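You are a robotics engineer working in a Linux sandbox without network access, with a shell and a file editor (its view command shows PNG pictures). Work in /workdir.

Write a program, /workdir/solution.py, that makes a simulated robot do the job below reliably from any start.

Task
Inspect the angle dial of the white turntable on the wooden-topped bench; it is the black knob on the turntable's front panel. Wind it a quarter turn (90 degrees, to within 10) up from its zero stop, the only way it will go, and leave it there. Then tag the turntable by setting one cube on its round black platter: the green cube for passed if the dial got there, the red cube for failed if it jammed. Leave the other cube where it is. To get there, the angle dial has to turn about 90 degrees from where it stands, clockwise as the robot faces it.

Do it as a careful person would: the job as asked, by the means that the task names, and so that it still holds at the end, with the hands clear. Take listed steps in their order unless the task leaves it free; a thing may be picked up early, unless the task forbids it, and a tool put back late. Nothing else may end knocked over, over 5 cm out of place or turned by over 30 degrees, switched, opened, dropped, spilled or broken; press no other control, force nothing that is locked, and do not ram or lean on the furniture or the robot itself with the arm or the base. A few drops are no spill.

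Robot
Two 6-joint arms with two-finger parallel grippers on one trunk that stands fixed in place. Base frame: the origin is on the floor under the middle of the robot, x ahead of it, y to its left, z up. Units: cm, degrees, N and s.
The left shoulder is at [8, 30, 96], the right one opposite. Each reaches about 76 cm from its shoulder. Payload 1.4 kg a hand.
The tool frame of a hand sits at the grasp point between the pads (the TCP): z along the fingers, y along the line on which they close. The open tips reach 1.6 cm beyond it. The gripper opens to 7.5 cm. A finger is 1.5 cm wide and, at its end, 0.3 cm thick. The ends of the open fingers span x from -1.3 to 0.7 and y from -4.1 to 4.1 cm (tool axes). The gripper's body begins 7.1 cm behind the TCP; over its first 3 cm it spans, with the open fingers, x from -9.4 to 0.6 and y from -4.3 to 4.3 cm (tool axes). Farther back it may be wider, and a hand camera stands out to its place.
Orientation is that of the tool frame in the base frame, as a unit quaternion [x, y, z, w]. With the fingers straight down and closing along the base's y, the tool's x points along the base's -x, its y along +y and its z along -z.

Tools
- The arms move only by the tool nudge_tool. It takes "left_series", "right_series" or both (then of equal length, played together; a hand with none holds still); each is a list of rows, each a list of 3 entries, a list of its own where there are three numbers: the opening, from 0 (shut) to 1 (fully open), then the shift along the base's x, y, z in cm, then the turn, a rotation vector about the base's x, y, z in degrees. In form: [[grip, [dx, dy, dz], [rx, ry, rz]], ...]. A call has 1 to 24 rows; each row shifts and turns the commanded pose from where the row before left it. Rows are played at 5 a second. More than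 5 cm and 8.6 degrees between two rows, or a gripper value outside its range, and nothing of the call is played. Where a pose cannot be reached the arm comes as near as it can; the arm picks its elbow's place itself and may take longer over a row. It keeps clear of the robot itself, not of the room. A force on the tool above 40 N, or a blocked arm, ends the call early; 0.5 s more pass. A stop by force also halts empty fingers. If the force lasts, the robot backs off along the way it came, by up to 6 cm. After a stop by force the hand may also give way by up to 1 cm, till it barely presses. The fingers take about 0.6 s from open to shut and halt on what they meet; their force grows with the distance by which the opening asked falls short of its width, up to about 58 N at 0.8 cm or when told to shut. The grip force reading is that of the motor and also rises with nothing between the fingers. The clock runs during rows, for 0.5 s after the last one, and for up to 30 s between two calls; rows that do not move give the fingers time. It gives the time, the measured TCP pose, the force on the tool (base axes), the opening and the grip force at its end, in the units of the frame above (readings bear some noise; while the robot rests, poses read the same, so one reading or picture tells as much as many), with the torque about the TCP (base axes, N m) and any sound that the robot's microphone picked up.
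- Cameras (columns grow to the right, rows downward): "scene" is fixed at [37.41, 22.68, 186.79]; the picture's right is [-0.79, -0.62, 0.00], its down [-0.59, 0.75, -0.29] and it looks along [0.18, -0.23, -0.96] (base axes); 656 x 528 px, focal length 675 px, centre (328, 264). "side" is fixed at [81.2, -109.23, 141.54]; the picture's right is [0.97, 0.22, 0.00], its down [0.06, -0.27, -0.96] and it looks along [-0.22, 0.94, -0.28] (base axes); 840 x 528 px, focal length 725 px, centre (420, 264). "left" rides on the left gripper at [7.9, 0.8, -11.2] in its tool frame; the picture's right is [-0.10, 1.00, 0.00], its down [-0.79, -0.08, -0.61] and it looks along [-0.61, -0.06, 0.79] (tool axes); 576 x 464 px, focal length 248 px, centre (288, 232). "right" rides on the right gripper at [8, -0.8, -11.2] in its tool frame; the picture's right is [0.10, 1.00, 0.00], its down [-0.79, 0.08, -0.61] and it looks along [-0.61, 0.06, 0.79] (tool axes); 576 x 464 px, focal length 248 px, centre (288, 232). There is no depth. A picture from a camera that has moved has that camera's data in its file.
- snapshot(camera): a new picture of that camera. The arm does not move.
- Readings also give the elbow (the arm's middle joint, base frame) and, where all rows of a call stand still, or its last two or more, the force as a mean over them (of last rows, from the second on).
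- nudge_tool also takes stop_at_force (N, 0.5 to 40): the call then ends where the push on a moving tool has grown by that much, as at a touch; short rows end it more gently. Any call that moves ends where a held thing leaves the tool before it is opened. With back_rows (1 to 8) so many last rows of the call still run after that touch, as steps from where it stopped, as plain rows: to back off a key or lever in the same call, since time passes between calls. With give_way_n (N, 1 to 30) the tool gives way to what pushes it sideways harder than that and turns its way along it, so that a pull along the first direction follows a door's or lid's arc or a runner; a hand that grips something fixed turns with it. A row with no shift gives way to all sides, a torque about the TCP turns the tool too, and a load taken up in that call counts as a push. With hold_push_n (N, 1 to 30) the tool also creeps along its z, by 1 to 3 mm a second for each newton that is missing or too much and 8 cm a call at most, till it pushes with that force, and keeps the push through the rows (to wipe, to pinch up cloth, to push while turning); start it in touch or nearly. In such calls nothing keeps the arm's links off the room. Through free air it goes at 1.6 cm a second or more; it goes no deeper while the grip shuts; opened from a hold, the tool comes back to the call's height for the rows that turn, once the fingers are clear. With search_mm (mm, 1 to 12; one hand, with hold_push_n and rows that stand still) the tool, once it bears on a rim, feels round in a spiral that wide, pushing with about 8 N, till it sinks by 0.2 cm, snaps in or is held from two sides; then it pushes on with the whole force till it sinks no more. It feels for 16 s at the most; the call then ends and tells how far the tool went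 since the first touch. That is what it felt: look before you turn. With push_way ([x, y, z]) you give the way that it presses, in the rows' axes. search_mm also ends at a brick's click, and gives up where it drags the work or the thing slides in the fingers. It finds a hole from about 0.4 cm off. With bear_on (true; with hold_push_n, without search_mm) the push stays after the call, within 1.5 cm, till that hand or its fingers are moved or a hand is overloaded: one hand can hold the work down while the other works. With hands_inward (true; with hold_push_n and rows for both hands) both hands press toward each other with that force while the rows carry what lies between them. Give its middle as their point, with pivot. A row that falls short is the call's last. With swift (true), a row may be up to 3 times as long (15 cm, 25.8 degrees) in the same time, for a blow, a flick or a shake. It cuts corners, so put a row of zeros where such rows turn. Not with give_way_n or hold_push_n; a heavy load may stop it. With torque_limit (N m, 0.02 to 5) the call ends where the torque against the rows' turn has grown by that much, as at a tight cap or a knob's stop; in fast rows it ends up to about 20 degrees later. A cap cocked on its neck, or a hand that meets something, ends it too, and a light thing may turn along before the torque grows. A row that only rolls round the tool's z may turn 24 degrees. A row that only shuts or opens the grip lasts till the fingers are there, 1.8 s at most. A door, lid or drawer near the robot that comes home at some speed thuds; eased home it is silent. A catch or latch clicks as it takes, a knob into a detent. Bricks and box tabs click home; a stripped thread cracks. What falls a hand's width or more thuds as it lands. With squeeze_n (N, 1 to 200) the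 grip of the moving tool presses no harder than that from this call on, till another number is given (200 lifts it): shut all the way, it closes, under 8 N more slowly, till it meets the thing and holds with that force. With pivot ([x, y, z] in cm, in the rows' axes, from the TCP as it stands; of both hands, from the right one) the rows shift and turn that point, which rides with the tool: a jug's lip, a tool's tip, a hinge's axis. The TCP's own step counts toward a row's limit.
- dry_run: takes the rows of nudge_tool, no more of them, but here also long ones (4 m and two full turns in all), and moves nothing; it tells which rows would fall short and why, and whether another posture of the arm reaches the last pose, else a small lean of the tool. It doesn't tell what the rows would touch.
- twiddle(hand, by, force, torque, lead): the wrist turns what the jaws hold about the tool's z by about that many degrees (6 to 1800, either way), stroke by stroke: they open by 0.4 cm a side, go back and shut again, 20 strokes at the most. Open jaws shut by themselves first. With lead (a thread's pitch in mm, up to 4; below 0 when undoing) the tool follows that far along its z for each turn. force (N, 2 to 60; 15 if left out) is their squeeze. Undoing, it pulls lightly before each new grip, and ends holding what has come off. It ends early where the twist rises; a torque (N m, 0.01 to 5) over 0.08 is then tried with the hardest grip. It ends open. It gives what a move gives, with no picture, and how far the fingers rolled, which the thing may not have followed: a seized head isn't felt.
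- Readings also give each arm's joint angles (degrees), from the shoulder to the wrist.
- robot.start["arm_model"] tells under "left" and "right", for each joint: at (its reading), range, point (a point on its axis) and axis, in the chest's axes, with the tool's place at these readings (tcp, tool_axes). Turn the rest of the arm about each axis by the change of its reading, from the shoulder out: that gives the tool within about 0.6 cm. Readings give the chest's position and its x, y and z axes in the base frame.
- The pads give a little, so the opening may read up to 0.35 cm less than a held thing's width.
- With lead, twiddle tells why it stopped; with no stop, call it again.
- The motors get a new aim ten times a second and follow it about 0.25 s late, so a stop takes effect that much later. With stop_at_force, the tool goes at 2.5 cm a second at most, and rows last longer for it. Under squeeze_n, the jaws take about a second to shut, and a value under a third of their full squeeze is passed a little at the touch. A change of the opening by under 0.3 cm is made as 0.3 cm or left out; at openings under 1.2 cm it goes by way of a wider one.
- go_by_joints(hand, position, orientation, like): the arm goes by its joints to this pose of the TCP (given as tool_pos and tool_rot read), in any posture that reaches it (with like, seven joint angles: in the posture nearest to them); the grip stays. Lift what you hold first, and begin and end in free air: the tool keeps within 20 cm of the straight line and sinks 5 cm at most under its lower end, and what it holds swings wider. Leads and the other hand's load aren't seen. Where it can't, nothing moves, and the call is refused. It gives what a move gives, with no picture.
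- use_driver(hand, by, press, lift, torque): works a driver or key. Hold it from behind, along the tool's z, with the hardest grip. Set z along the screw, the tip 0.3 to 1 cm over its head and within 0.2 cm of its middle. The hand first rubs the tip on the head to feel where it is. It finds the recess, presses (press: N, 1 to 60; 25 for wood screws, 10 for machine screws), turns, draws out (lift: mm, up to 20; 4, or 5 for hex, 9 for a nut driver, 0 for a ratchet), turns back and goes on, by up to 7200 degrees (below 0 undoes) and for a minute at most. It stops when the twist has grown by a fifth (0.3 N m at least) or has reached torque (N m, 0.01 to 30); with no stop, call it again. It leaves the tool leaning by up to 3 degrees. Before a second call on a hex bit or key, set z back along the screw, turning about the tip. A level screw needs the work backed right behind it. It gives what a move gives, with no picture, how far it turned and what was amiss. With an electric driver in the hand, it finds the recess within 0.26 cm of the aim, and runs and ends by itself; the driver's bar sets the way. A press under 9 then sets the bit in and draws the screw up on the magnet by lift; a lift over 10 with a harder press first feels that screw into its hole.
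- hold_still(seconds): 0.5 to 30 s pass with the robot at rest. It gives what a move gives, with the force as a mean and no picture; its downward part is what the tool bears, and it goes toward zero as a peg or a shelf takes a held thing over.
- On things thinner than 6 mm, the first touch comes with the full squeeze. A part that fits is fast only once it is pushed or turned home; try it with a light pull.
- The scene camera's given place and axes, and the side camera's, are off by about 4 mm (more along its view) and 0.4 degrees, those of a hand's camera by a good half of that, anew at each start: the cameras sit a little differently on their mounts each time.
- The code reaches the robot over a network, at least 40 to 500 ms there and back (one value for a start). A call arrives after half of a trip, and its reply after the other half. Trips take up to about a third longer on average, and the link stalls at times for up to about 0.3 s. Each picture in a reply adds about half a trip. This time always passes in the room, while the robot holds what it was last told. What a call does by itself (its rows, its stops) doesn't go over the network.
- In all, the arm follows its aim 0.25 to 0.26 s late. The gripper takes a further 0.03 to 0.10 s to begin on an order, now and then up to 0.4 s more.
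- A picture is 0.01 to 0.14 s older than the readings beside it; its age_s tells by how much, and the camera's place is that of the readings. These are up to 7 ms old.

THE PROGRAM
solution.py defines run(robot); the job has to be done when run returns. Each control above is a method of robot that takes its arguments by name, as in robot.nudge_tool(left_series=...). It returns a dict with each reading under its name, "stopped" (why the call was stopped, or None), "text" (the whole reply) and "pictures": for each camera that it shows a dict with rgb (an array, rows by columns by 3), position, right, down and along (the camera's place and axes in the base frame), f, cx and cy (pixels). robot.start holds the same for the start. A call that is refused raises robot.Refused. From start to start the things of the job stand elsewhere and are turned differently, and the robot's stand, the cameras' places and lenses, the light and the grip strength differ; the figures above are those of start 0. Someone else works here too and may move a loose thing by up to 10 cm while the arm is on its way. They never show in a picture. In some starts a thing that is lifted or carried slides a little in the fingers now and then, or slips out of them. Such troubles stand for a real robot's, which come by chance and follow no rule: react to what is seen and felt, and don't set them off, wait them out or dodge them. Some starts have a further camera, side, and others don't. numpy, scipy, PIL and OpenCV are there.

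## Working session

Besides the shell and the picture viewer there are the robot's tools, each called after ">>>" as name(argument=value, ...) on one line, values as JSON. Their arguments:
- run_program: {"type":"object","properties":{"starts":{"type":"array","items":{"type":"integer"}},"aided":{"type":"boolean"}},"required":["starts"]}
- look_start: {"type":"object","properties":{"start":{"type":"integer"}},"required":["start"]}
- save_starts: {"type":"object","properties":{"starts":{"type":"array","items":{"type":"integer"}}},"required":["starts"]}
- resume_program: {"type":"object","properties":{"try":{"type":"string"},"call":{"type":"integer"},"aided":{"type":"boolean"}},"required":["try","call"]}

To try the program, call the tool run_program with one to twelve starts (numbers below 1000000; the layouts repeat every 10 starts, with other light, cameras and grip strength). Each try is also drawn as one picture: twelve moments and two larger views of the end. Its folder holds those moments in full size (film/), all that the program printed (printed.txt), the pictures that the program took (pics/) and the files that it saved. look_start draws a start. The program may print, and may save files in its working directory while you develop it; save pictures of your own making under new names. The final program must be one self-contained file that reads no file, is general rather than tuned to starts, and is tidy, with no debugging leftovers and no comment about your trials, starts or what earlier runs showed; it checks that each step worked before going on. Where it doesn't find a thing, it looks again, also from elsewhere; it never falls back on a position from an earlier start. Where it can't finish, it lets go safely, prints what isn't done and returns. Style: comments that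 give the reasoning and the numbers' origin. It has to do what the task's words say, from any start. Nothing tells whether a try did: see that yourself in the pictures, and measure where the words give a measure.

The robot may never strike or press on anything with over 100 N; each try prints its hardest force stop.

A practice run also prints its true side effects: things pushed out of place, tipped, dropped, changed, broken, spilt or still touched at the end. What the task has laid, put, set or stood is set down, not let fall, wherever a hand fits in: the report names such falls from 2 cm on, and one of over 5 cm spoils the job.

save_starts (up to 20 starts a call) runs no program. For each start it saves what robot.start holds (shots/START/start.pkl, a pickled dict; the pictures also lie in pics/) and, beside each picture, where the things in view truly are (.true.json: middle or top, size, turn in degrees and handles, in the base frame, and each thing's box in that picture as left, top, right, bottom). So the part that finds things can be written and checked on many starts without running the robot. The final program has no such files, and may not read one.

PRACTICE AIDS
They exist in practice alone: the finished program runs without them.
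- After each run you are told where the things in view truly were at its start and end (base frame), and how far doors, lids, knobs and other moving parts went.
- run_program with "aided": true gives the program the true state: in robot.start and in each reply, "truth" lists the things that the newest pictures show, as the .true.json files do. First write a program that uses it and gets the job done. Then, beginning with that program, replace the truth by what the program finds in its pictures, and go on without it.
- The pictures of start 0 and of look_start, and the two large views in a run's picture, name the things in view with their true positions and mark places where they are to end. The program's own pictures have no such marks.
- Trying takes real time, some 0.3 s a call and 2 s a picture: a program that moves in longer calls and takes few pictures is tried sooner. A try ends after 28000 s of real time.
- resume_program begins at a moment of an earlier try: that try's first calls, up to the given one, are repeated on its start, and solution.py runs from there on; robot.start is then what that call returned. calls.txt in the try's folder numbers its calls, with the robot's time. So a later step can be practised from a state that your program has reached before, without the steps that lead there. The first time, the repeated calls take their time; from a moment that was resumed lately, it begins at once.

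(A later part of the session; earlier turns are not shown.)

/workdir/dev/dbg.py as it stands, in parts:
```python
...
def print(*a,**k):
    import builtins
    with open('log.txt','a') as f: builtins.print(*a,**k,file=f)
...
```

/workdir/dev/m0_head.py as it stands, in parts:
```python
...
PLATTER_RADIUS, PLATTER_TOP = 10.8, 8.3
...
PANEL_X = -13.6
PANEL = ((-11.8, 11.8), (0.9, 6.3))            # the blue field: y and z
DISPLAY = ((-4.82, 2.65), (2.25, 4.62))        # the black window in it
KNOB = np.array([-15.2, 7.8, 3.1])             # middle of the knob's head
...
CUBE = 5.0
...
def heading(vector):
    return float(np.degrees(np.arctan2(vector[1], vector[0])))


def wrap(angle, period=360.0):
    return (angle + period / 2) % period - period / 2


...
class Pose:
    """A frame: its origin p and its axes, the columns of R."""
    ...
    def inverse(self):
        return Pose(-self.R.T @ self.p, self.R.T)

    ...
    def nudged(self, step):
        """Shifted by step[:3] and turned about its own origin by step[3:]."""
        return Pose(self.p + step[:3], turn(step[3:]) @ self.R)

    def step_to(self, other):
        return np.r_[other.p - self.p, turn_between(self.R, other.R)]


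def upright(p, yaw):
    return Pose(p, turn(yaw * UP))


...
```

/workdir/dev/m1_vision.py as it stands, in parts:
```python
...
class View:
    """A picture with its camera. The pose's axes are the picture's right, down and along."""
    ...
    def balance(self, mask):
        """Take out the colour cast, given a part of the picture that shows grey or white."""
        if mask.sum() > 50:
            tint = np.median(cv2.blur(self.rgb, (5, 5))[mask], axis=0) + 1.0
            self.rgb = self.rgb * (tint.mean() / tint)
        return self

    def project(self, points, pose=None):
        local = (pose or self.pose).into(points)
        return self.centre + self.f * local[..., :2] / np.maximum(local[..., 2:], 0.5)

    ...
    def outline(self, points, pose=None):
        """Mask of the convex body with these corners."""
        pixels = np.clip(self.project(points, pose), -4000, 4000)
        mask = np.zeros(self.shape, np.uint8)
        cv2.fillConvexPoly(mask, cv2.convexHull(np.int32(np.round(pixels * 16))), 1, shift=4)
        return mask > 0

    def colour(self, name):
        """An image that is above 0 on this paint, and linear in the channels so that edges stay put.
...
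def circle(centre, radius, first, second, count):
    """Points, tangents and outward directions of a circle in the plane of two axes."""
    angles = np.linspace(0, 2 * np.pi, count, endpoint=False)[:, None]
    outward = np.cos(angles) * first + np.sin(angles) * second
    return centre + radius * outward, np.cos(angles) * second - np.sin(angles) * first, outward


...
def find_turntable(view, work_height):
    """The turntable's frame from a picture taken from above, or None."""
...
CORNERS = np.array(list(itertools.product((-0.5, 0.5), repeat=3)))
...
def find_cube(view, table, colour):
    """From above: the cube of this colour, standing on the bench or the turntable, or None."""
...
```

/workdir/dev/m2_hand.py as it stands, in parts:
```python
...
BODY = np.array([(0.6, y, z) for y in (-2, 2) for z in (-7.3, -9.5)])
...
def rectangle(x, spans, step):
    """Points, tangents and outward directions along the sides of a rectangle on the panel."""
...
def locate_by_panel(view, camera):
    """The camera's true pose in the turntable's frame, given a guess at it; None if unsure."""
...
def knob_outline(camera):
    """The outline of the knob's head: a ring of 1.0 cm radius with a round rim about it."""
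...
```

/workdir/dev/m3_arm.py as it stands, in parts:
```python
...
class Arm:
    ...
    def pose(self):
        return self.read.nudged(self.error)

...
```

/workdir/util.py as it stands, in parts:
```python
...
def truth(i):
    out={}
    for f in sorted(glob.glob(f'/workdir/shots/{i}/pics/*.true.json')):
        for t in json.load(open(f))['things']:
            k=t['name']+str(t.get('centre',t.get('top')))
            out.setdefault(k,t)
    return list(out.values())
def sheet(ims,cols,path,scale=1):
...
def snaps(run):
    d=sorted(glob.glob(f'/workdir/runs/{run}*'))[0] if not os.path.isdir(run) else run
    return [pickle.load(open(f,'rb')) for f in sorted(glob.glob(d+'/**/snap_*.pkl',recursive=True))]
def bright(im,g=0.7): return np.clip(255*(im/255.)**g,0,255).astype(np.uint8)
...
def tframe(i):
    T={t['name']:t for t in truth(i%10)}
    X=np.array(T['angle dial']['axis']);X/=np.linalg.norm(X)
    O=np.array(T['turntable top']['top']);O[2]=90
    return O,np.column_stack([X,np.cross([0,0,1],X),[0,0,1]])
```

```bash
cd /workdir && cat dev/m4_job.py dev/m5_cube.py; for f in dbg.py e6.py e5.py e8.py lib.py show.sh t_plan.py t_place.py; do echo "--- $f"; cat dev/$f; done; cat util.py
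```

```text
# ---------------------------------------------------------------- poses for the job

# Drawn back over its own base, an arm is out of the other's way and hides little of the bench.
REST = np.array([0.0, -25.0, 118.0, 70.0, 0.0, 0.0])

DIAL_GOAL, DIAL_TOLERANCE = 90.0, 10.0
KNOB_GAP = 4.2         # 0.7 cm of play on either side of the knob
# Squeeze (N) and torque limit (N m) of a light turn and of a firm one. A dial that stands both
# is jammed. The firm one is still about a third of what fingers can put on a knob of this size.
EFFORTS = ((10.0, 0.2), (20.0, 0.3))


def dial_pose(table, roll, back=0.0, tilt=20.0):
    """The hand at the knob, rolled about the knob's axis and drawn back along the fingers.

    The fingers dip by 20 degrees so that the camera under them clears the bench's edge. The
    point (-0.4, 0, 0.65) of the pads takes the head, which keeps the tips 0.6 cm off the panel.
    """
    R = turn([roll, 0, 0]) @ hand_axes(0, tilt)
    return table @ Pose(KNOB - R @ [-0.4, 0, 0.65] - back * R[:, 2], R)


# The TCP takes the cube a little short of its middle and above it. The fingertips still pass
# the middle, but the hand reaches farther and its camera hangs higher.
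SHORT, RISE = 0.8, 0.7
STANDOFF = 10.0
CLEAR = 4.2            # of a carried cube over the platter; a stretched arm sags by up to 1.7 cm unread
CUBE_SQUEEZE = 30.0
PITCHES = range(12, 61, 4)

Plan = collections.namedtuple("Plan", "arm colour cube width grasp top hover place")


def clear_of(pose, by):
    """Drawn up and back, 20 degrees steeper than the fingers dip.

    Any steeper, and the cube would drop out of the hand camera's picture.
    """
    return pose.shifted(-by * pose.R @ turn([0, 20, 0]) @ UP)


def way_down(pose):
    return [clear_of(pose, by) for by in np.linspace(STANDOFF, 0, 5)]


def hand_at(middle, yaw, pitch):
    """The hand that holds a cube with its middle here."""
    return Pose(upright(middle, yaw).out([-SHORT, 0, RISE]), hand_axes(yaw, pitch))


def grasps(cube):
    """Ways to take a cube by two upright faces: how far askew, the fingers' dip, and the pose."""
    for side, askew, pitch in itertools.product(range(4), (0, 12, -12, 24, -24), PITCHES):
        yield abs(askew), pitch, hand_at(cube.p, heading(cube.R[:, 0]) + 90 * side + askew, pitch)


def placings(table, foot):
    """Ways to set a cube on the platter: how far off its middle, the fingers' dip, and the pose."""
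    middle = table.out([0, 0, PLATTER_TOP + CUBE / 2])
    ahead = unit((middle - foot) * [1, 1, 0])
    for off, aside, pitch in itertools.product(np.arange(0, 6.6, 0.5), (0, 12, -12), PITCHES):
        yield off, pitch, hand_at(middle - off * ahead, heading(ahead) + aside, pitch)


def in_jaws(hand, cube):
    """The cube in the tool's frame, once the jaws have turned it square to themselves."""
    return hand.inverse() @ upright(cube.p, heading(hand.R[:, 1]))


def at_level(hand, held, z):
    """The hand raised or lowered until the lowest corner of what it holds is at this height."""
    return hand.shifted((z - (hand @ held).out(CORNERS * CUBE)[:, 2].min()) * UP)


def way_up(grasp, top):
    lifted = grasp.shifted(2.0 * UP)
    return line(grasp, lifted, 0.7) + line(lifted, top)


def carries(table, grasp, held, place):
    """Pairs of poses to carry a cube by: up at the platter's level beside it, and over its place.

    The first ones rise inward, so that a cube that slips does not fall off the bench's edge.
    """
    level = table.p[2] + PLATTER_TOP + CLEAR
    hover = at_level(place.shifted(-unit(place.R[:, 2] * [1, 1, 0])), held, level)
    inward = np.clip(EDGE_X + 9 - table.into(grasp.p)[0], 0, 5) * table.R[:, 0]
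    back = -4 * unit(grasp.R[:, 2] * [1, 1, 0])
    for shift, share in itertools.product((inward, 0, back), (0.3, 0.8)):
        top = grasp.nudged(share * np.r_[0, 0, 0, turn_between(grasp.R, place.R)]).shifted(shift)
        yield at_level(top, held, level), hover


def moved(old, new):
    return length(new.p - old.p) > 1.0 or abs(wrap(heading(new.R[:, 0]) - heading(old.R[:, 0]), 90)) > 6


def on_platter(table, cube):
    """Whether the cube stands on the platter with all four corners, and 0.5 cm to spare."""
    return length(table.into(cube.p)[:2]) < PLATTER_RADIUS - CUBE / np.sqrt(2) - 0.5


def must(stopped):
    if stopped:
        raise Trouble(f"the arm did not get through its move: {stopped}")


# ---------------------------------------------------------------- the job

class Job:
    def __init__(self, robot):
        self.robot = robot
        self.chest = np.array(robot.start["chest position"], float)
        self.arms = [Arm(robot, side) for side in ("left", "right")]
        self.table = None
        self.cubes, self.things = {}, []
        self.failed_grasps = []

    def other(self, arm):
        return self.arms[1 - self.arms.index(arm)]

    def blocks(self, arm):
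        """What this arm must always keep clear of."""
        return stand_blocks(self.chest) + self.other(arm).blocks() + (fixed_blocks(self.table) if self.table else [])

    def travel(self, arm, goal):
        """A long way, above all that may stand on the bench beside the turntable."""
        loose = [Block(self.table, (EDGE_X, 80), (-200, HOUSING[1][0]), (0, TALLEST))] if self.table else []
        arm.travel(goal, self.blocks(arm) + loose + [cube_block(cube) for cube in self.cubes.values()])

    def rest(self, arm):
        self.travel(arm, REST)
        arm.error = np.zeros(6)

    def fixed_view(self, camera):
        return View(self.robot.snapshot(camera=camera)["pictures"][camera])

    def find_turntable(self):
        self.table = find_turntable(View(self.robot.start["pictures"]["scene"]), self.chest[2])
        for arm in self.arms:
            self.rest(arm)
        self.table = find_turntable(self.fixed_view("scene"), self.chest[2]) or self.table

    # ------------------------------------------------------------ the dial

    def sight_panel(self, arm):
        """Correct the arm's pose by the panel. Gives whether that worked, and the mark's angle."""
        view = arm.look()
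        camera = locate_by_panel(view, self.table.inverse() @ view.pose)
        if camera is None or not arm.found_at(self.table @ camera):
            return False, None
        return True, read_pointer(view, camera)

    def read_dial(self, arm, first):
        """The mark's angle, once the views from two poses agree on it."""
        others = [(0, 5, 22), (-12, 7, 25), (12, 7, 18), (0, 10, 30), (-10, 13, 25), (10, 12, 35)]
        marks, located = [], False
        for roll, back, tilt in [first] + others:
            if located or back >= first[1]:        # no nearer until the hand knows where it is
                must(arm.move(dial_pose(self.table, roll, back, tilt)))
                seen, mark = self.sight_panel(arm)
                located |= seen
                note(f"mark {mark}", arm)
                if mark is not None:
                    for other in marks:
                        if abs(wrap(mark - other)) < 4:
                            return other + wrap(mark - other) / 2
                    marks.append(mark)
        raise Trouble("the dial's mark cannot be made out")

    def stroke(self, arm, by, squeeze, torque):
        """Take the knob, turn it by that much or till it resists, and let go.

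        Gives whether the fingers had the knob.
        """
        arm.grip = KNOB_GAP / JAW_GAP
        for back, step in ((3.0, 1.5), (0.0, 0.8)):
            goal = dial_pose(self.table, -by / 2, back)
            if arm.move(goal, step):
                return False
            self.sight_panel(arm)
            if arm.settle(goal):
                return False
        held = abs(arm.jaws(0, squeeze_n=squeeze) - 2 * KNOB_RADIUS) < 0.4
        note("shut", arm)
        if held:
            rolls = np.linspace(-by / 2, by / 2, 2 + int(abs(by) / 2.0))[1:]
            arm.follow([dial_pose(self.table, roll) for roll in rolls], torque_limit=torque)
            note("turned", arm)
        arm.jaws(KNOB_GAP)
        note("opened", arm)
        return held

    def wind_dial(self):
        """Wind the dial a quarter turn. Gives True if it got there and False if it jammed."""
        poses = stack([dial_pose(self.table, roll, back) for roll in (-25, 0, 25) for back in (0, 9)])

        def ease(arm):
            q = arm.chain.joints(*poses)
            return min(arm.chain.slack(q).min(), 2 * arm.chain.clearance(q, arm.hand(), self.other(arm).blocks()).min())

        arm = max(self.arms, key=ease)
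        self.travel(arm, dial_pose(self.table, 0, 9, 30))
        zero = self.read_dial(arm, (0, 9, 30))
        note(f"zero {zero:.1f}", arm)
        angle, stalls = 0.0, 0
        for _ in range(10):
            # Strokes of up to 50 degrees keep the camera, which swings under the knob, off the bench.
            missing = DIAL_GOAL - angle
            held = self.stroke(arm, missing / np.ceil(abs(missing) / 50), *EFFORTS[stalls])
            across = self.table.R.T @ arm.pose.R[:, 1]
            before, angle = angle, wrap(self.read_dial(arm, (heading(across[1:]), 3.5, 20)) - zero)
            note(f"angle {angle:.1f}", arm)
            stalls += held and abs(angle - before) < 3
            if abs(DIAL_GOAL - angle) < 4 or stalls == len(EFFORTS):
                break
        must(arm.move(dial_pose(self.table, 0, 9, 25)))
        self.rest(arm)
        if abs(DIAL_GOAL - angle) < DIAL_TOLERANCE:
            return True
        if stalls < len(EFFORTS):
            raise Trouble(f"the dial stands at {angle:.0f} degrees, as the fingers keep missing it")
        return False

    # ------------------------------------------------------------ the cube

    def survey(self):
        """Note where the cubes and the other loose things stand. Gives the colours seen.

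        What is not seen, or what an arm hides, is taken to be where it was.
        """
        view = self.fixed_view("scene")
        hidden = self.arms[0].hides(view) | self.arms[1].hides(view)
        turntable = view.outline(self.table.out(TURNTABLE))
        view.balance(turntable & ~hidden & (view.grey > np.percentile(view.grey[turntable], 60))
                     & view.outline(Block(self.table, *HOUSING).corners()))
        known, seen = hidden | turntable, []
        for colour in ("green", "red"):
            cube = find_cube(view, self.table, colour)
            if cube:
                self.cubes[colour] = cube
                known |= view.outline(cube.out(CORNERS * (CUBE + 0.8)))
                seen.append(colour)
        self.things = find_things(view, self.table, known) + [
            thing for thing in self.things if share_of(hidden, view.outline(thing.corners())) > 0.3]
        print('    survey', seen, {k: (self.table.into(c.p), round(heading(c.R[:, 0]))) for k, c in self.cubes.items()}, len(self.things))
        return seen

    def locate(self, colour):
        if colour not in self.survey() and colour not in self.survey():
            raise Trouble(f"the {colour} cube is not to be found")
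        return self.cubes[colour]

    def surroundings(self, arm, colour):
        others = [cube_block(cube) for name, cube in self.cubes.items() if name != colour]
        return self.blocks(arm) + self.things + others

    def plan(self, colour):
        """The easiest way to take the cube where it stands and set it on the platter, or None."""
        cube = self.cubes[colour]
        pairs = []
        for arm in self.arms:
            blocks = self.surroundings(arm, colour)
            places = [(arm.strain(way_down(pose), JAW_GAP, blocks) + 0.5 * off ** 2, pitch, pose)
                      for off, pitch, pose in placings(self.table, arm.chain.foot)]
            for (askew, pitch, pose), width in itertools.product(grasps(cube), (JAW_GAP, CUBE + 1.4)):
                if askew and width < JAW_GAP:
                    continue
                cost = arm.strain(way_down(pose), width, blocks) + 0.8 * askew + 3 * (JAW_GAP - width)
                cost += 12 * sum(length(pose.p - failed.p) < 1.0 and length(turn_between(pose.R, failed.R)) < 10
                                 for failed in self.failed_grasps)
                # The cube tips by what the fingers' dip changes between the two; it rights itself
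                # from 45 degrees, and from 24 its middle sinks by less than a centimetre.
                pairs += [(cost + other + 0.03 * (pitch - dip) ** 2 + 0.003 * (pitch - 40) ** 2, arm, width, pose, place)
                          for other, dip, place in places if cost + other < np.inf and abs(pitch - dip) <= 24]
        least, best = np.inf, None
        for cost, arm, width, grasp, place in sorted(pairs, key=lambda pair: pair[0])[:150]:
            held = in_jaws(grasp, cube)
            for top, hover in carries(self.table, grasp, held, place):
                if cost < least:
                    way = way_up(grasp, top)[3:] + line(top, hover)
                    total = cost + arm.strain(way, CUBE, self.surroundings(arm, colour), held)
                    if total < least:
                        least, best = total, Plan(arm, colour, cube, width, grasp, top, hover, place)
        if best:
            P=best; pit=lambda q:np.degrees(np.arcsin(-q.R[2,2]))
            print(f'plan {P.arm.side} cost {least:.1f} cube',self.table.into(cube.p),f'yaw {heading(self.table.R.T@P.grasp.R[:,2]):.0f} pitch {pit(P.grasp):.0f}>{pit(P.place):.0f} w {P.width} place',self.table.into(P.place.p),
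              'slack',[round(P.arm.chain.slack(P.arm.chain.joints(*stack(w))).min()) for w in (way_down(P.grasp),way_up(P.grasp,P.top)+line(P.top,P.hover),way_down(P.place))])
        return best

    def align(self, plan, within):
        """Correct the arm's pose by the cube. Gives whether that worked."""
        arm = plan.arm
        view = arm.look()
        seen = sight_cube(view, plan.colour, plan.cube, within)
        if seen and arm.found_at(plan.cube @ seen.inverse() @ view.pose):
            note("aligned", arm)
            return True
        note("cube not seen", arm)
        # The bench's edge or the other cube may hide too much of it for a fit. What does show
        # must then lie where the cube is due.
        due = view.outline(plan.cube.out(CORNERS * (CUBE + 2.0)))
        for patch, _ in patches(view.colour(plan.colour) > 0, 1000):
            if share_of(due, patch) < 0.8 and (due & patch).any():
                raise Trouble("the cube is not where it was seen from above")
        return False

    def pick(self, plan):
        arm = plan.arm
        self.travel(arm, clear_of(plan.grasp, STANDOFF))
        note("standoff", arm)
        # Someone may have moved a cube while the arm was on its way.
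        before = dict(self.cubes)
        confirmed = plan.colour in self.survey()
        if any(moved(before[colour], self.cubes[colour]) for colour in before):
            raise Trouble("a cube has been moved")
        if not self.align(plan, 4.5):
            raise Trouble("the hand does not see the cube where it was")
        if not confirmed and not self.failed_grasps and length(arm.error[:2]) > 2.2:
            raise Trouble("the cube seems to have been moved")       # a hand is hardly that far off sideways
        arm.grip = plan.width / JAW_GAP
        for by, step in ((5.0, 1.0), (2.5, 1.0), (0.0, 0.8)):
            must(arm.move(clear_of(plan.grasp, by), step))
            self.align(plan, 1.5)
        must(arm.settle(plan.grasp, 0.25))
        width = arm.jaws(0, squeeze_n=CUBE_SQUEEZE)
        note("gripped", arm)
        if abs(width - CUBE) > 0.6:
            raise Trouble("the fingers did not get the cube by two faces")
        arm.held = in_jaws(arm.pose, plan.cube)

    def check_hold(self, plan):
        """See that the fingers still have the cube, and how it sits in them now."""
        arm = plan.arm
        if not arm.holding():
            raise Trouble("the cube has slipped out")
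        seen = sight_cube(arm.look(), plan.colour, arm.pose @ arm.held, 3.0)
        if seen:
            print('    in hand', arm.held.step_to(arm.pose.inverse() @ seen))
            arm.held = arm.pose.inverse() @ seen
        note("carry", arm)

    def carry(self, plan):
        """Lift the cube and take it over the platter, in legs short enough to notice a snag."""
        arm, level = plan.arm, self.table.p[2] + PLATTER_TOP + CLEAR
        must(arm.follow(way_up(plan.grasp, plan.top), keep_lead=False))
        for stop in [plan.top] + line(plan.top, plan.hover, 9.0, 30.0):
            self.check_hold(plan)
            must(arm.move(at_level(stop, arm.held, level)))
        self.check_hold(plan)

    def set_down(self, plan, hand):
        """Lower the cube onto what is under it with the hand at this pose, and let go."""
        arm = plan.arm
        spot = hand.p + SHORT * unit(hand.R[:, 2] * [1, 1, 0])
        hand = hand.shifted((spot - (hand @ arm.held).p) * [1, 1, 0])
        touch = at_level(hand, arm.held, support_height(self.table, spot))
        must(arm.move(touch.shifted(3.0 * UP)))
        must(arm.move(touch.shifted(1.4 * UP), 0.5))
        # Friction drowns the force of so light a touch. It shows in that the hand stops sinking:
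        # the joints can stick for two steps of 0.5 cm, but not for three.
        stalls = 0
        for _ in range(14):
            height = arm.pose.p[2]
            must(arm.play([arm.aim.shifted(-0.5 * UP)]))
            stalls = stalls + 1 if height - arm.pose.p[2] < 0.17 else 0
            note(f"down {arm.pose.p[2]-touch.p[2]:.2f} stalls {stalls}", arm)
            if stalls == 3:
                break
        else:
            raise Trouble("the cube meets nothing to stand on")
        arm.play([arm.aim.shifted(0.8 * UP)])        # takes off most of the pressure
        note("eased", arm)
        self.cubes[plan.colour] = arm.pose @ arm.held
        arm.jaws(JAW_GAP)
        note("released", arm)

    def withdraw(self, plan):
        """Get the hand clear. A cube that it still holds is first set down where it came from."""
        arm = plan.arm
        if arm.holding():
            try:
                if arm.pose.p[2] > plan.top.p[2] - 5 - CLEAR:
                    arm.move(arm.pose.shifted(max(plan.top.p[2] - arm.pose.p[2], 0) * UP))
                    must(arm.move(plan.top))
                self.set_down(plan, plan.grasp)
            except Trouble:
                if arm.holding():
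                    raise
        arm.jaws(JAW_GAP)
        arm.move(clear_of(arm.pose, STANDOFF), 1.0)
        self.rest(arm)

    def tag(self, colour):
        """Set the cube of this colour on the platter."""
        placed = False
        for attempt in itertools.count():
            there = on_platter(self.table, self.locate(colour))
            # A cube that slipped out and fell onto the platter is set down anew where a hand can reach it.
            plan = None if there and placed or attempt == 6 else self.plan(colour)
            if plan is None:
                if there:
                    return
                raise Trouble(f"the {colour} cube cannot be taken to the platter from where it is")
            try:
                self.pick(plan)
                self.carry(plan)
                self.set_down(plan, plan.place)
                placed = True
            except Trouble as trouble:
                print(f"Starting over with the cube, as {trouble}.")
                self.failed_grasps.append(plan.grasp)
                placed = False
            self.withdraw(plan)
--- dbg.py

import pickle
np.set_printoptions(precision=2,suppress=True,linewidth=250)
_n=[0]; LAST={}
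def spy(robot):
    """log every snapshot"""
    class R:
        def __init__(s): s.start=robot.start; s.Refused=robot.Refused
        def __getattr__(s,k):
            f=getattr(robot,k)
            def g(**kw):
                r=f(**kw)
                if 'truth' in r: LAST['truth']=r['truth']
                if 't' in r: LAST['r']={k:v for k,v in r.items() if k not in('pictures','text','truth')}
                if r.get('stopped'): print('   [stopped]',r['stopped'][:70],r['left_tool_pos'],r['right_tool_pos'])
                extra=[k for k in r if 'sound' in k or 'heard' in k]
                if extra: print('   [sound]',[(k,r[k]) for k in extra])
                if k=='snapshot' and kw['camera']=='scene': print('    true',[(t['centre'],t['yaw'],t['tilt']) for t in r.get('truth') or [] if t['name']=='cube'])
                if k=='snapshot':
                    c=kw['camera']; d=dict(r['pictures'][c]); d.update(cam=c,truth=r.get('truth'),read=LAST.get('r'))
                    pickle.dump(d,open(f'snap_{_n[0]:03d}.pkl','wb')); _n[0]+=1
                return r
            return g
    return R()
def dial_now():
    return [t['now'] for t in LAST.get('truth',[]) if t['name']=='angle dial']
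def print(*a,**k):
    import builtins
    with open('log.txt','a') as f: builtins.print(*a,**k,file=f)
def note(tag,arm):
    print(f"{arm.reply['t']:6.1f} {arm.side[0]} {tag:28s}",'p',arm.pose.p,'err',arm.error,'lead',arm.read.step_to(arm.aim),'F',arm.reading('ft_force'),'w',arm.width,arm.reading('finger_force'),dial_now() if TAG[0] is None else cubes_now(arm))
TAG=[None]
def cubes_now(arm):
    c=[t for t in LAST.get('truth',[]) if t['name']=='cube']
    if not c: return ''
    t=min(c,key=lambda t:length(arm.pose.p-t['centre'])); return t['centre'],t['yaw'],t['tilt']
--- e6.py

def run(robot):
    job=Job(spy(robot))
    job.find_turntable()
    job.survey()
    passed=job.wind_dial()
    print('passed',passed)
    TAG[0]=1
    job.tag('green' if passed else 'red')
--- e5.py

def run(robot):
    job=Job(spy(robot))
    job.find_turntable()
    TAG[0]=1
    job.tag('green')
--- e8.py

def run(robot):
    job=Job(spy(robot))
    for arm in job.arms: job.rest(arm)
    for arm in job.arms:
        for swing in (0,-30,30):
            job.travel(arm,np.array([swing,-5,72,78,0,0.]))
            v=arm.look()
            T=find_turntable(v,96.)
            print(arm.side,swing,arm.pose.p,None if T is None else (T.p,heading(T.R[:,0])))
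            if T:
                c=locate_by_panel(v,T.inverse()@v.pose)
                if c:
                    T=v.pose@c.inverse(); print('   panel',T.p,Rotation.from_matrix(T.R).as_rotvec(degrees=True))
        job.rest(arm)
--- lib.py
import sys,time,glob,pickle; sys.path.insert(0,'/workdir')
from util import load,truth,tframe,json,sheet,bright,snaps,rect
exec(''.join(open(f).read() for f in sorted(glob.glob('/workdir/dev/m[0-9]_*.py'))))
np.set_printoptions(precision=2,suppress=True,linewidth=200)
class Fake:
    def __init__(s,i): s.start=load(i)
    def snapshot(s,camera): return {'pictures':s.start['pictures']}
def note(*a): pass
def rested(job):
    for a in job.arms:
        p,R,_=a.chain.place(REST[None]); a.aim=a.read=Pose(p[0],R[0])
--- show.sh
#!/bin/bash
# compact log
grep -vE " down | mark |shut|opened" $1/log.txt | sed -E 's/ +/ /g; s/lead \[[^]]*\] //' | cut -c1-${2:-190}
--- t_plan.py
exec(open('/workdir/dev/lib.py').read())
for i in map(int,sys.argv[1:]):
    job=Job(Fake(i)); job.table=find_turntable(job.fixed_view('scene'),96.); _p=print; print=lambda *a,**k:None; job.survey(); print=_p; rested(job)
    for c in job.cubes:
        t0=time.time(); print(i,c,end=' ')
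        if job.plan(c) is None: print('NONE')
print(time.time()-t0)
--- t_place.py
exec(open('/workdir/dev/lib.py').read())
for i in map(int,sys.argv[1:]):
    job=Job(Fake(i)); job.table=find_turntable(job.fixed_view('scene'),96.); job.survey(); rested(job)
    print(i,job.table.p)
    for arm in job.arms:
        blocks=job.blocks(arm)
        middle=job.table.out([0,0,PLATTER_TOP+CUBE/2]); ahead=unit((middle-arm.chain.foot)*[1,1,0])
        for off in np.arange(0,6.1,1):
            row=[]
            for pitch in range(4,45,4):
                best=None
                for aside in (0,12,-12,24,-24):
                    pose=hand_at(middle-off*ahead,heading(ahead)+aside,pitch)
                    q=arm.chain.joints(*stack([pose])); hand=arm.hand(7.5); hand[:,3]+=0.05*np.minimum(length(hand[:,:3]),15)
                    r=(arm.chain.slack(q)[0],arm.chain.clearance(q,hand,blocks)[0])
                    if best is None or min(r[0]/15,r[1])>min(best[0]/15,best[1]): best=r
                row.append('%3.0f/%4.1f'%best)
            print(arm.side[0],off,' '.join(row))
import pickle, json, numpy as np, glob, os
from PIL import Image
def load(i): return pickle.load(open(f'/workdir/shots/{i}/start.pkl','rb'))
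def truth(i):
    out={}
    for f in sorted(glob.glob(f'/workdir/shots/{i}/pics/*.true.json')):
        for t in json.load(open(f))['things']:
            k=t['name']+str(t.get('centre',t.get('top')))
            out.setdefault(k,t)
    return list(out.values())
def sheet(ims,cols,path,scale=1):
    w=max(i.shape[1] for i in ims);h=max(i.shape[0] for i in ims)
    rows=(len(ims)+cols-1)//cols
    S=np.zeros((rows*h,cols*w,3),np.uint8)
    for k,i in enumerate(ims):
        S[k//cols*h:k//cols*h+i.shape[0],k%cols*w:k%cols*w+i.shape[1]]=i
    im=Image.fromarray(S)
    if scale!=1: im=im.resize((int(im.width*scale),int(im.height*scale)),Image.LANCZOS)
    im.save(path)
def snaps(run):
    d=sorted(glob.glob(f'/workdir/runs/{run}*'))[0] if not os.path.isdir(run) else run
    return [pickle.load(open(f,'rb')) for f in sorted(glob.glob(d+'/**/snap_*.pkl',recursive=True))]
def bright(im,g=0.7): return np.clip(255*(im/255.)**g,0,255).astype(np.uint8)
import cv2
from scipy.spatial.transform import Rotation as Rot
def proj(c,P):
    d=np.asarray(P,float)-c['position']; z=d@c['along']
    return np.stack([c['cx']+c['f']*(d@c['right'])/z,c['cy']+c['f']*(d@c['down'])/z],-1)
def rect(c,O,U,V,u0,u1,v0,v1,s=30,g=0.55,grid=1):
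    u,v=np.meshgrid(np.arange(u0,u1,1/s),np.arange(v0,v1,1/s))
    P=O+u[...,None]*U+v[...,None]*V
    m=proj(c,P).astype(np.float32)-0.5
    im=cv2.remap(bright(c['rgb'],g),m[...,0],m[...,1],cv2.INTER_CUBIC)
    if grid:
        o=im.copy()
        for a in range(int(np.ceil(u0)),int(u1)+1,grid):
            x=int((a-u0)*s); cv2.line(o,(x,0),(x,im.shape[0]),(255,255,0) if a%5==0 else (0,255,255),1)
        for a in range(int(np.ceil(v0)),int(v1)+1,grid):
            y=int((a-v0)*s); cv2.line(o,(0,y),(im.shape[1],y),(255,255,0) if a%5==0 else (0,255,255),1)
        im=cv2.addWeighted(im,0.75,o,0.25,0)
        for a in range(int(np.ceil(u0)),int(u1)+1):
            if a%5==0: cv2.putText(im,str(a),(int((a-u0)*s),12),0,0.45,(255,0,0))
        for a in range(int(np.ceil(v0)),int(v1)+1):
            if a%5==0: cv2.putText(im,str(a),(0,int((a-v0)*s)),0,0.45,(255,0,0))
    return im
def tframe(i):
    T={t['name']:t for t in truth(i%10)}
    X=np.array(T['angle dial']['axis']);X/=np.linalg.norm(X)
    O=np.array(T['turntable top']['top']);O[2]=90
    return O,np.column_stack([X,np.cross([0,0,1],X),[0,0,1]])
```

View /workdir/start0/pics/000_scene.png

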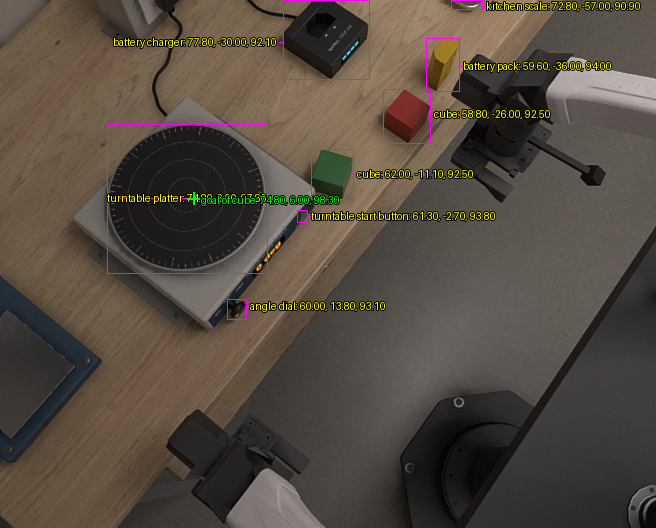

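```bash
cd /workdir && cat runs/018_start101/log.txt; python3 -c "
from util import *
S=snaps('runs/018_start101'); print([s['cam'] for s in S])
sheet([bright(s['rgb'])[::-1,::-1] for s in S],3,'v/a.png',0.75)
"; cat dev/t_scene.py; sed -n 1,40p runs/018_start101/printed.txt | cut -c1-200
```

```text
left 0 [ 36.06  29.98 115.28] None
left -30 [ 32.22  15.06 115.25] None
left 30 [ 31.91  44.86 114.96] None
right 0 [ 35.96 -29.87 115.2 ] (array([ 54.83, -52.38,  92.17]), -42.87500000000002)
right -30 [ 31.98 -44.97 115.16] None
right 30 [ 32.13 -14.96 115.24] None
['left', 'left', 'left', 'right', 'right', 'right']
import sys,time; sys.path.insert(0,'/workdir')
from util import load,truth,tframe,json
exec(open('/workdir/dev/m0_head.py').read()+open('/workdir/dev/m1_vision.py').read())
np.set_printoptions(precision=2,suppress=True)
E=[];C={'green':[],'red':[]}
for i in map(int,sys.argv[1:]) if len(sys.argv)>1 else range(60):
    s=load(i); v=View(s['pictures']['scene']); t0=time.time()
    T=find_turntable(v,96.); t1=time.time(); O,R=tframe(i)
    if T is None: print(i,'NO TABLE'); continue
    E.append([*(T.p-O),wrap(heading(T.R[:,0])-heading(R[:,0]))])
    cubes=[t for t in truth(i%10) if t['name']=='cube']; cubes.sort(key=lambda t:-(np.array(t['centre'])-O)@R[:,1])
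    for col,t in zip(('green','red'),cubes):
        c=find_cube(v,T,col)
        if c is None: print(i,col,'NONE'); continue
        C[col].append([*(T.into(c.p)-(t['centre']-O)@R)[:2],wrap(heading(c.R[:,0])-t['yaw'],90)])
        if abs(C[col][-1][2])>3 or length(np.array(C[col][-1][:2]))>.5: print(i,col,np.array(C[col][-1]))
print('time',time.time()-t1)
for A in (E,C['green'],C['red']):
    A=np.array(A);print(len(A),A.mean(0),A.std(0),abs(A).max(0))
```

View /workdir/v/a.png

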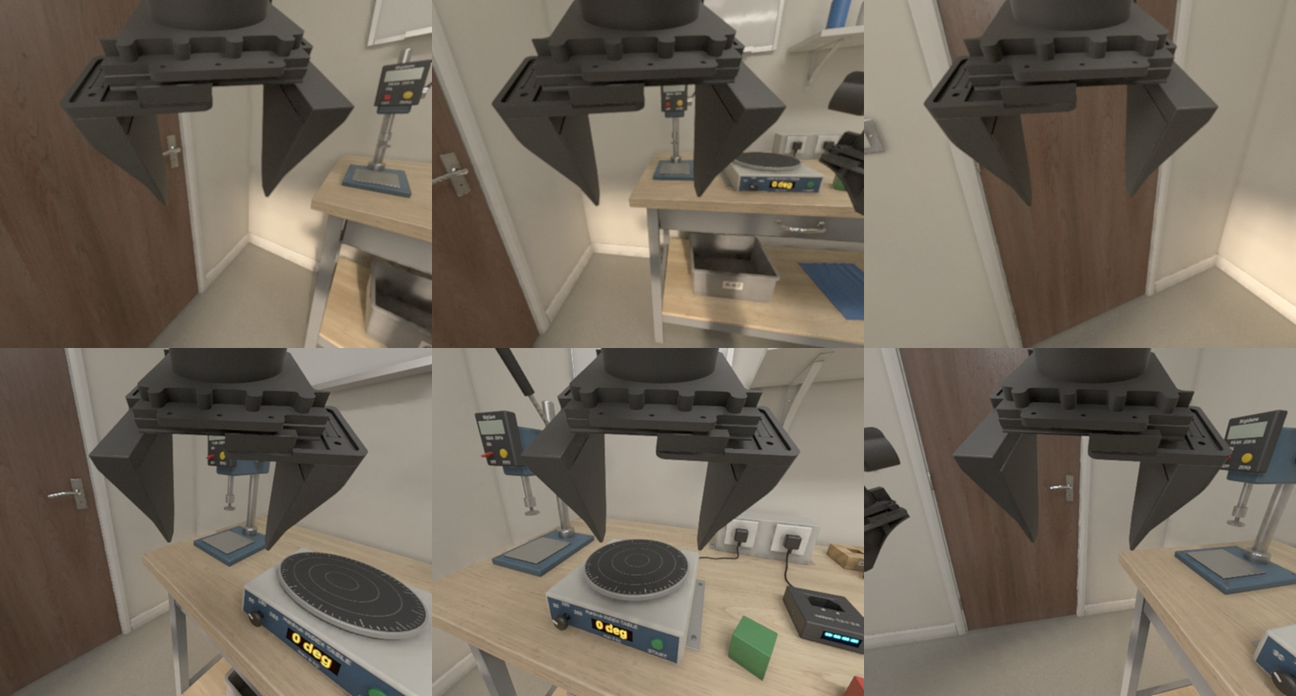

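```bash
cd /workdir && cat > dev/t_look.py <<'EOF'
exec(open('/workdir/dev/lib.py').read())
for st in (100,101,107):
    O,R=tframe(st); T0=Pose(O,R)
    cubes=[t for t in truth(st%10) if t['name']=='cube']; cubes.sort(key=lambda t:-(np.array(t['centre'])-O)@R[:,1])
    for k,s in enumerate(snaps(f'runs/018_start{st}')):
        v=View(s); 
        rd=s['read']; side=s['cam']
        tool=Pose(rd[side+'_tool_pos'],Rotation.from_quat(rd[side+'_tool_rot']).as_matrix())
        mount=tool.inverse()@v.pose
        v.balance(v.outline(BODY,mount))
        T=find_turntable(v,96.)
        out=f'{st} {k} cam {v.pose.p} '
        if T: 
            out+=f'T {T.p-O} {wrap(heading(T.R[:,0])-heading(R[:,0])):.0f} '
            c=locate_by_panel(v,T.inverse()@v.pose)
            if c: e=T0.step_to(v.pose@c.inverse()); out+=f'panel {e} '
        c=locate_by_panel(v,T0.inverse()@v.pose)
        if c: out+=f'| known-panel {v.pose.step_to(T0@c)}'
        for corrected in (0,1):
            if corrected:
                if not c: break
                v.pose=T0@c
            for col,t in zip(('green','red'),cubes):
                cu=find_cube(v,T0,col)
                if cu: out+=f'\n        {"corr" if corrected else "raw "} {col} {(cu.p-t["centre"])[:2]} {wrap(heading(cu.R[:,0])-t["yaw"],90):.0f}'
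        print(out)
EOF
python3 dev/t_look.py
```

```text
100 0 cam [ 23.03  30.71 119.71] T [ 2.35 -1.05 -2.9 ] -1 panel [ 0.66 -0.75 -2.75 -0.41  1.98 -1.63] | known-panel [-1.7  -0.43  0.92 -0.07 -1.64  0.94]
        raw  green [-2.62  2.5 ] 2
100 1 cam [ 21.2   22.17 119.74] T [ 2.66 -0.97 -2.75] -1 panel [ 0.75 -0.62 -2.38 -0.06  1.74 -1.84] | known-panel [-1.72 -0.53  0.65 -0.39 -1.5   1.17]
        raw  green [-2.34  1.75] 1
        raw  red [-2.39  2.72] 3
        corr green [ 0.14 -0.38] 1
        corr red [ 0.18 -0.52] 2
100 2 cam [ 20.43  39.05 119.75] 
100 3 cam [ 23.14 -30.79 119.69] T [ 0.31  2.15 -0.23] -0 panel [-0.33  1.78  0.08  1.22 -0.24  1.22] | known-panel [-0.61  0.11  0.99 -1.37  0.1  -1.41]
        raw  green [-0.39  1.17] 1
        raw  red [-0.47  1.04] 1
        corr green [ 0.08 -0.02] -0
        corr red [ 0.04 -0.25] 0
100 4 cam [ 20.59 -39.   119.76] 
100 5 cam [ 21.23 -22.25 119.73] T [ 1.47  2.53 -1.5 ] 1 panel [-0.26  1.88 -0.95  1.44  1.    1.41] | known-panel [-0.63  0.    0.68 -1.25 -0.82 -1.13]
        raw  green [-1.36  0.89] -0
        raw  red [-1.39  1.2 ] 1
        corr green [ 0.09 -0.08] 0
        corr red [ 0.04 -0.28] 0
101 0 cam [ 23.11  30.76 119.86] 
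101 1 cam [ 21.3   22.11 119.8 ] | known-panel [-1.54  0.07  3.04  3.7   3.07  1.09]
101 2 cam [ 20.26  39.13 119.55] 
101 3 cam [ 22.96 -30.62 119.72] T [ 1.04 -0.37  2.14] 3 panel [ 1.89 -0.91  1.7  -2.23 -2.4   1.11] 
101 4 cam [ 20.3  -39.21 119.69] 
101 5 cam [ 21.24 -22.02 119.76] 
107 0 cam [ 23.13  30.74 119.71] | known-panel [-0.33 -0.88  0.59 -2.54  1.31  4.97]
107 1 cam [ 21.42  22.17 119.78] T [ 0.7  -2.64  0.72] -6 panel [ 0.64 -2.24  1.13  1.52 -2.68 -4.91] | known-panel [-0.49 -0.5   0.4  -1.8   2.82  4.62]
        raw  green [-1.39 -1.31] -5
        raw  red [-2.6  -0.13] -6
        corr green [ 0.02 -0.34] 2
        corr red [ 0.04 -0.56] 1
107 2 cam [ 20.38  39.06 119.77] 
107 3 cam [ 23.07 -30.71 119.47] T [-0.3   2.23  0.79] 34 
        raw  green [1.61 1.62] 3
        raw  red [1.93 1.1 ] 4
107 4 cam [ 20.57 -39.27 119.68] 
107 5 cam [ 21.39 -21.93 119.75] T [-0.04  3.81  1.27] 4 panel [ 0.32  4.13  1.17  1.61 -1.74  3.73] | known-panel [-0.71 -0.61  1.09 -1.37  2.4  -3.33]
        raw  green [1.99 3.13] 3
        corr green [ 0.   -0.17] -0
```

```bash
cd /workdir && cat > dev/t_look2.py <<'EOF'
exec(open('/workdir/dev/lib.py').read())
st=101
O,R=tframe(st); T0=Pose(O,R); print(O,R)
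print([ (t['name'],t.get('centre',t.get('top'))) for t in truth(1)])
ims=[]
for k in (3,4):
    s=snaps(f'runs/018_start{st}')[k]
    v=View(s); im=bright(s['rgb']).copy()
    pts=np.vstack([[(PANEL_X,y,z) for y in PANEL[0] for z in PANEL[1]],circle(np.array([0,0,PLATTER_TOP]),PLATTER_RADIUS,*np.eye(3)[:2],40)[0],[KNOB]])
    for p in v.project(T0.out(pts)): cv2.circle(im,tuple(map(int,p)),2,(255,0,255),-1)
    for t in truth(1):
        if t['name']=='cube':
            for p in v.project(upright(t['centre'],t['yaw']).out(CORNERS*CUBE)): cv2.circle(im,tuple(map(int,p)),2,(255,255,0),-1)
    ims.append(im[::-1,::-1])
sheet(ims,2,'v/a.png')
EOF
python3 dev/t_look2.py
```

```text
[ 53.6 -52.2  90. ] [[ 0.71  0.71  0.  ]
 [-0.71  0.71  0.  ]
 [ 0.   -0.    1.  ]]
[('angle dial', [48.6, -36.2, 93.1]), ('cube', [32.1, -62.2, 92.5]), ('turntable top', [53.6, -52.2, 98.3]), ('cube', [19.7, -68.0, 92.5]), ('turntable start button', [37.9, -48.8, 93.8]), ('battery pack', [13.2, -75.6, 94.0]), ('battery charger', [30.3, -79.8, 92.1]), ('turntable platter', [53.6, -52.2, 97.8]), ('left instrument bench drawer', [47.6, -57.6, 77.7]), ('kitchen scale', [7.6, -95.3, 90.9]), ('battery charger cord', [40.8, -89.9, 90.9])]
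```

View /workdir/v/a.png

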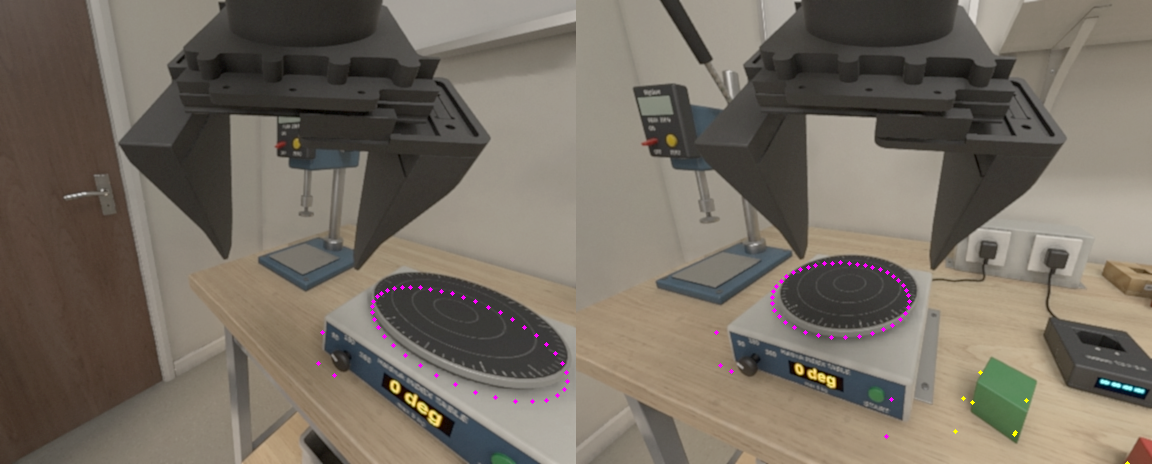

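```bash
cd /workdir && cat > dev/t_look3.py <<'EOF'
exec(open('/workdir/dev/lib.py').read())
st=101
O,R=tframe(st); T0=Pose(O,R)
s=snaps(f'runs/018_start{st}')[4]
v=View(s); rd=s['read']; side=s['cam']
tool=Pose(rd[side+'_tool_pos'],Rotation.from_quat(rd[side+'_tool_rot']).as_matrix())
mount=tool.inverse()@v.pose
v.balance(v.outline(BODY,mount))
_f=fit_edges
FITS=[]
def fit_edges(*a):
    r=_f(*a); print('   fit',r[0],r[1],a[-1]); FITS.append(r); return r
cam=T0.inverse()@v.pose
print(locate_by_panel(v,cam))
x=max([f for f in FITS if len(f[1])==3],key=lambda f:f[1].sum())[0]
im=bright(s['rgb']).copy()
c=cam.nudged(x)
for P in (rectangle(PANEL_X, PANEL, 0.8)[0],rectangle(PANEL_X, DISPLAY, 0.8)[0],knob_outline(c)[0],circle(np.array([0,0,PLATTER_TOP]),PLATTER_RADIUS,*np.eye(3)[:2],40)[0]):
    for p in v.project(P,c): im[int(round(p[1])),int(round(p[0]))]=(255,0,255)
b=np.dstack([np.uint8(v.colour('blue')>0)*255]*3)
sheet([im[::-1,::-1][230:450,120:480],b[::-1,::-1][230:450,120:480]],2,'v/a.png',2)
print('table'); print(find_turntable(v,96.)); print(find_turntable(v,99.))
print('cube'); find_cube(v,T0,'green')
EOF
python3 dev/t_look3.py
```

```text
   fit [ 0.63  0.71  1.23  1.86  5.25 -1.12] [0.98] (24, 12, 6)
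   fit [ 0.   -0.96  0.05  1.13  0.64  0.16] [0.22 0.   0.3 ] (4, 2.5, 2)
   fit [-1.44  1.55 -0.86 -2.55 -1.77 -2.38] [0.26 0.02 0.17] (9, 5, 3, 2)
   fit [ 0.33  0.26  0.2   2.64  3.77 -0.54] [0.95 0.52 0.17] (4, 2.5, 2)
   fit [ 0.29  0.32  0.22  2.56  3.74 -0.6 ] [0.95 0.52 0.17] (9, 5, 3, 2)
   fit [ 0.32  0.31  0.22  2.58  3.79 -0.59] [0.94 0.52 0.17] (4, 2.5, 2)
   fit [ 0.27  0.37  0.26  2.48  3.74 -0.66] [0.95 0.52 0.17] (9, 5, 3, 2)
None
table
   fit [ 53.55 -53.49  99.35] [0.37] (7, 4, 3, 2)
None
   fit [ 53.57 -53.5   99.34] [0.36] (7, 4, 3, 2)
None
cube
```

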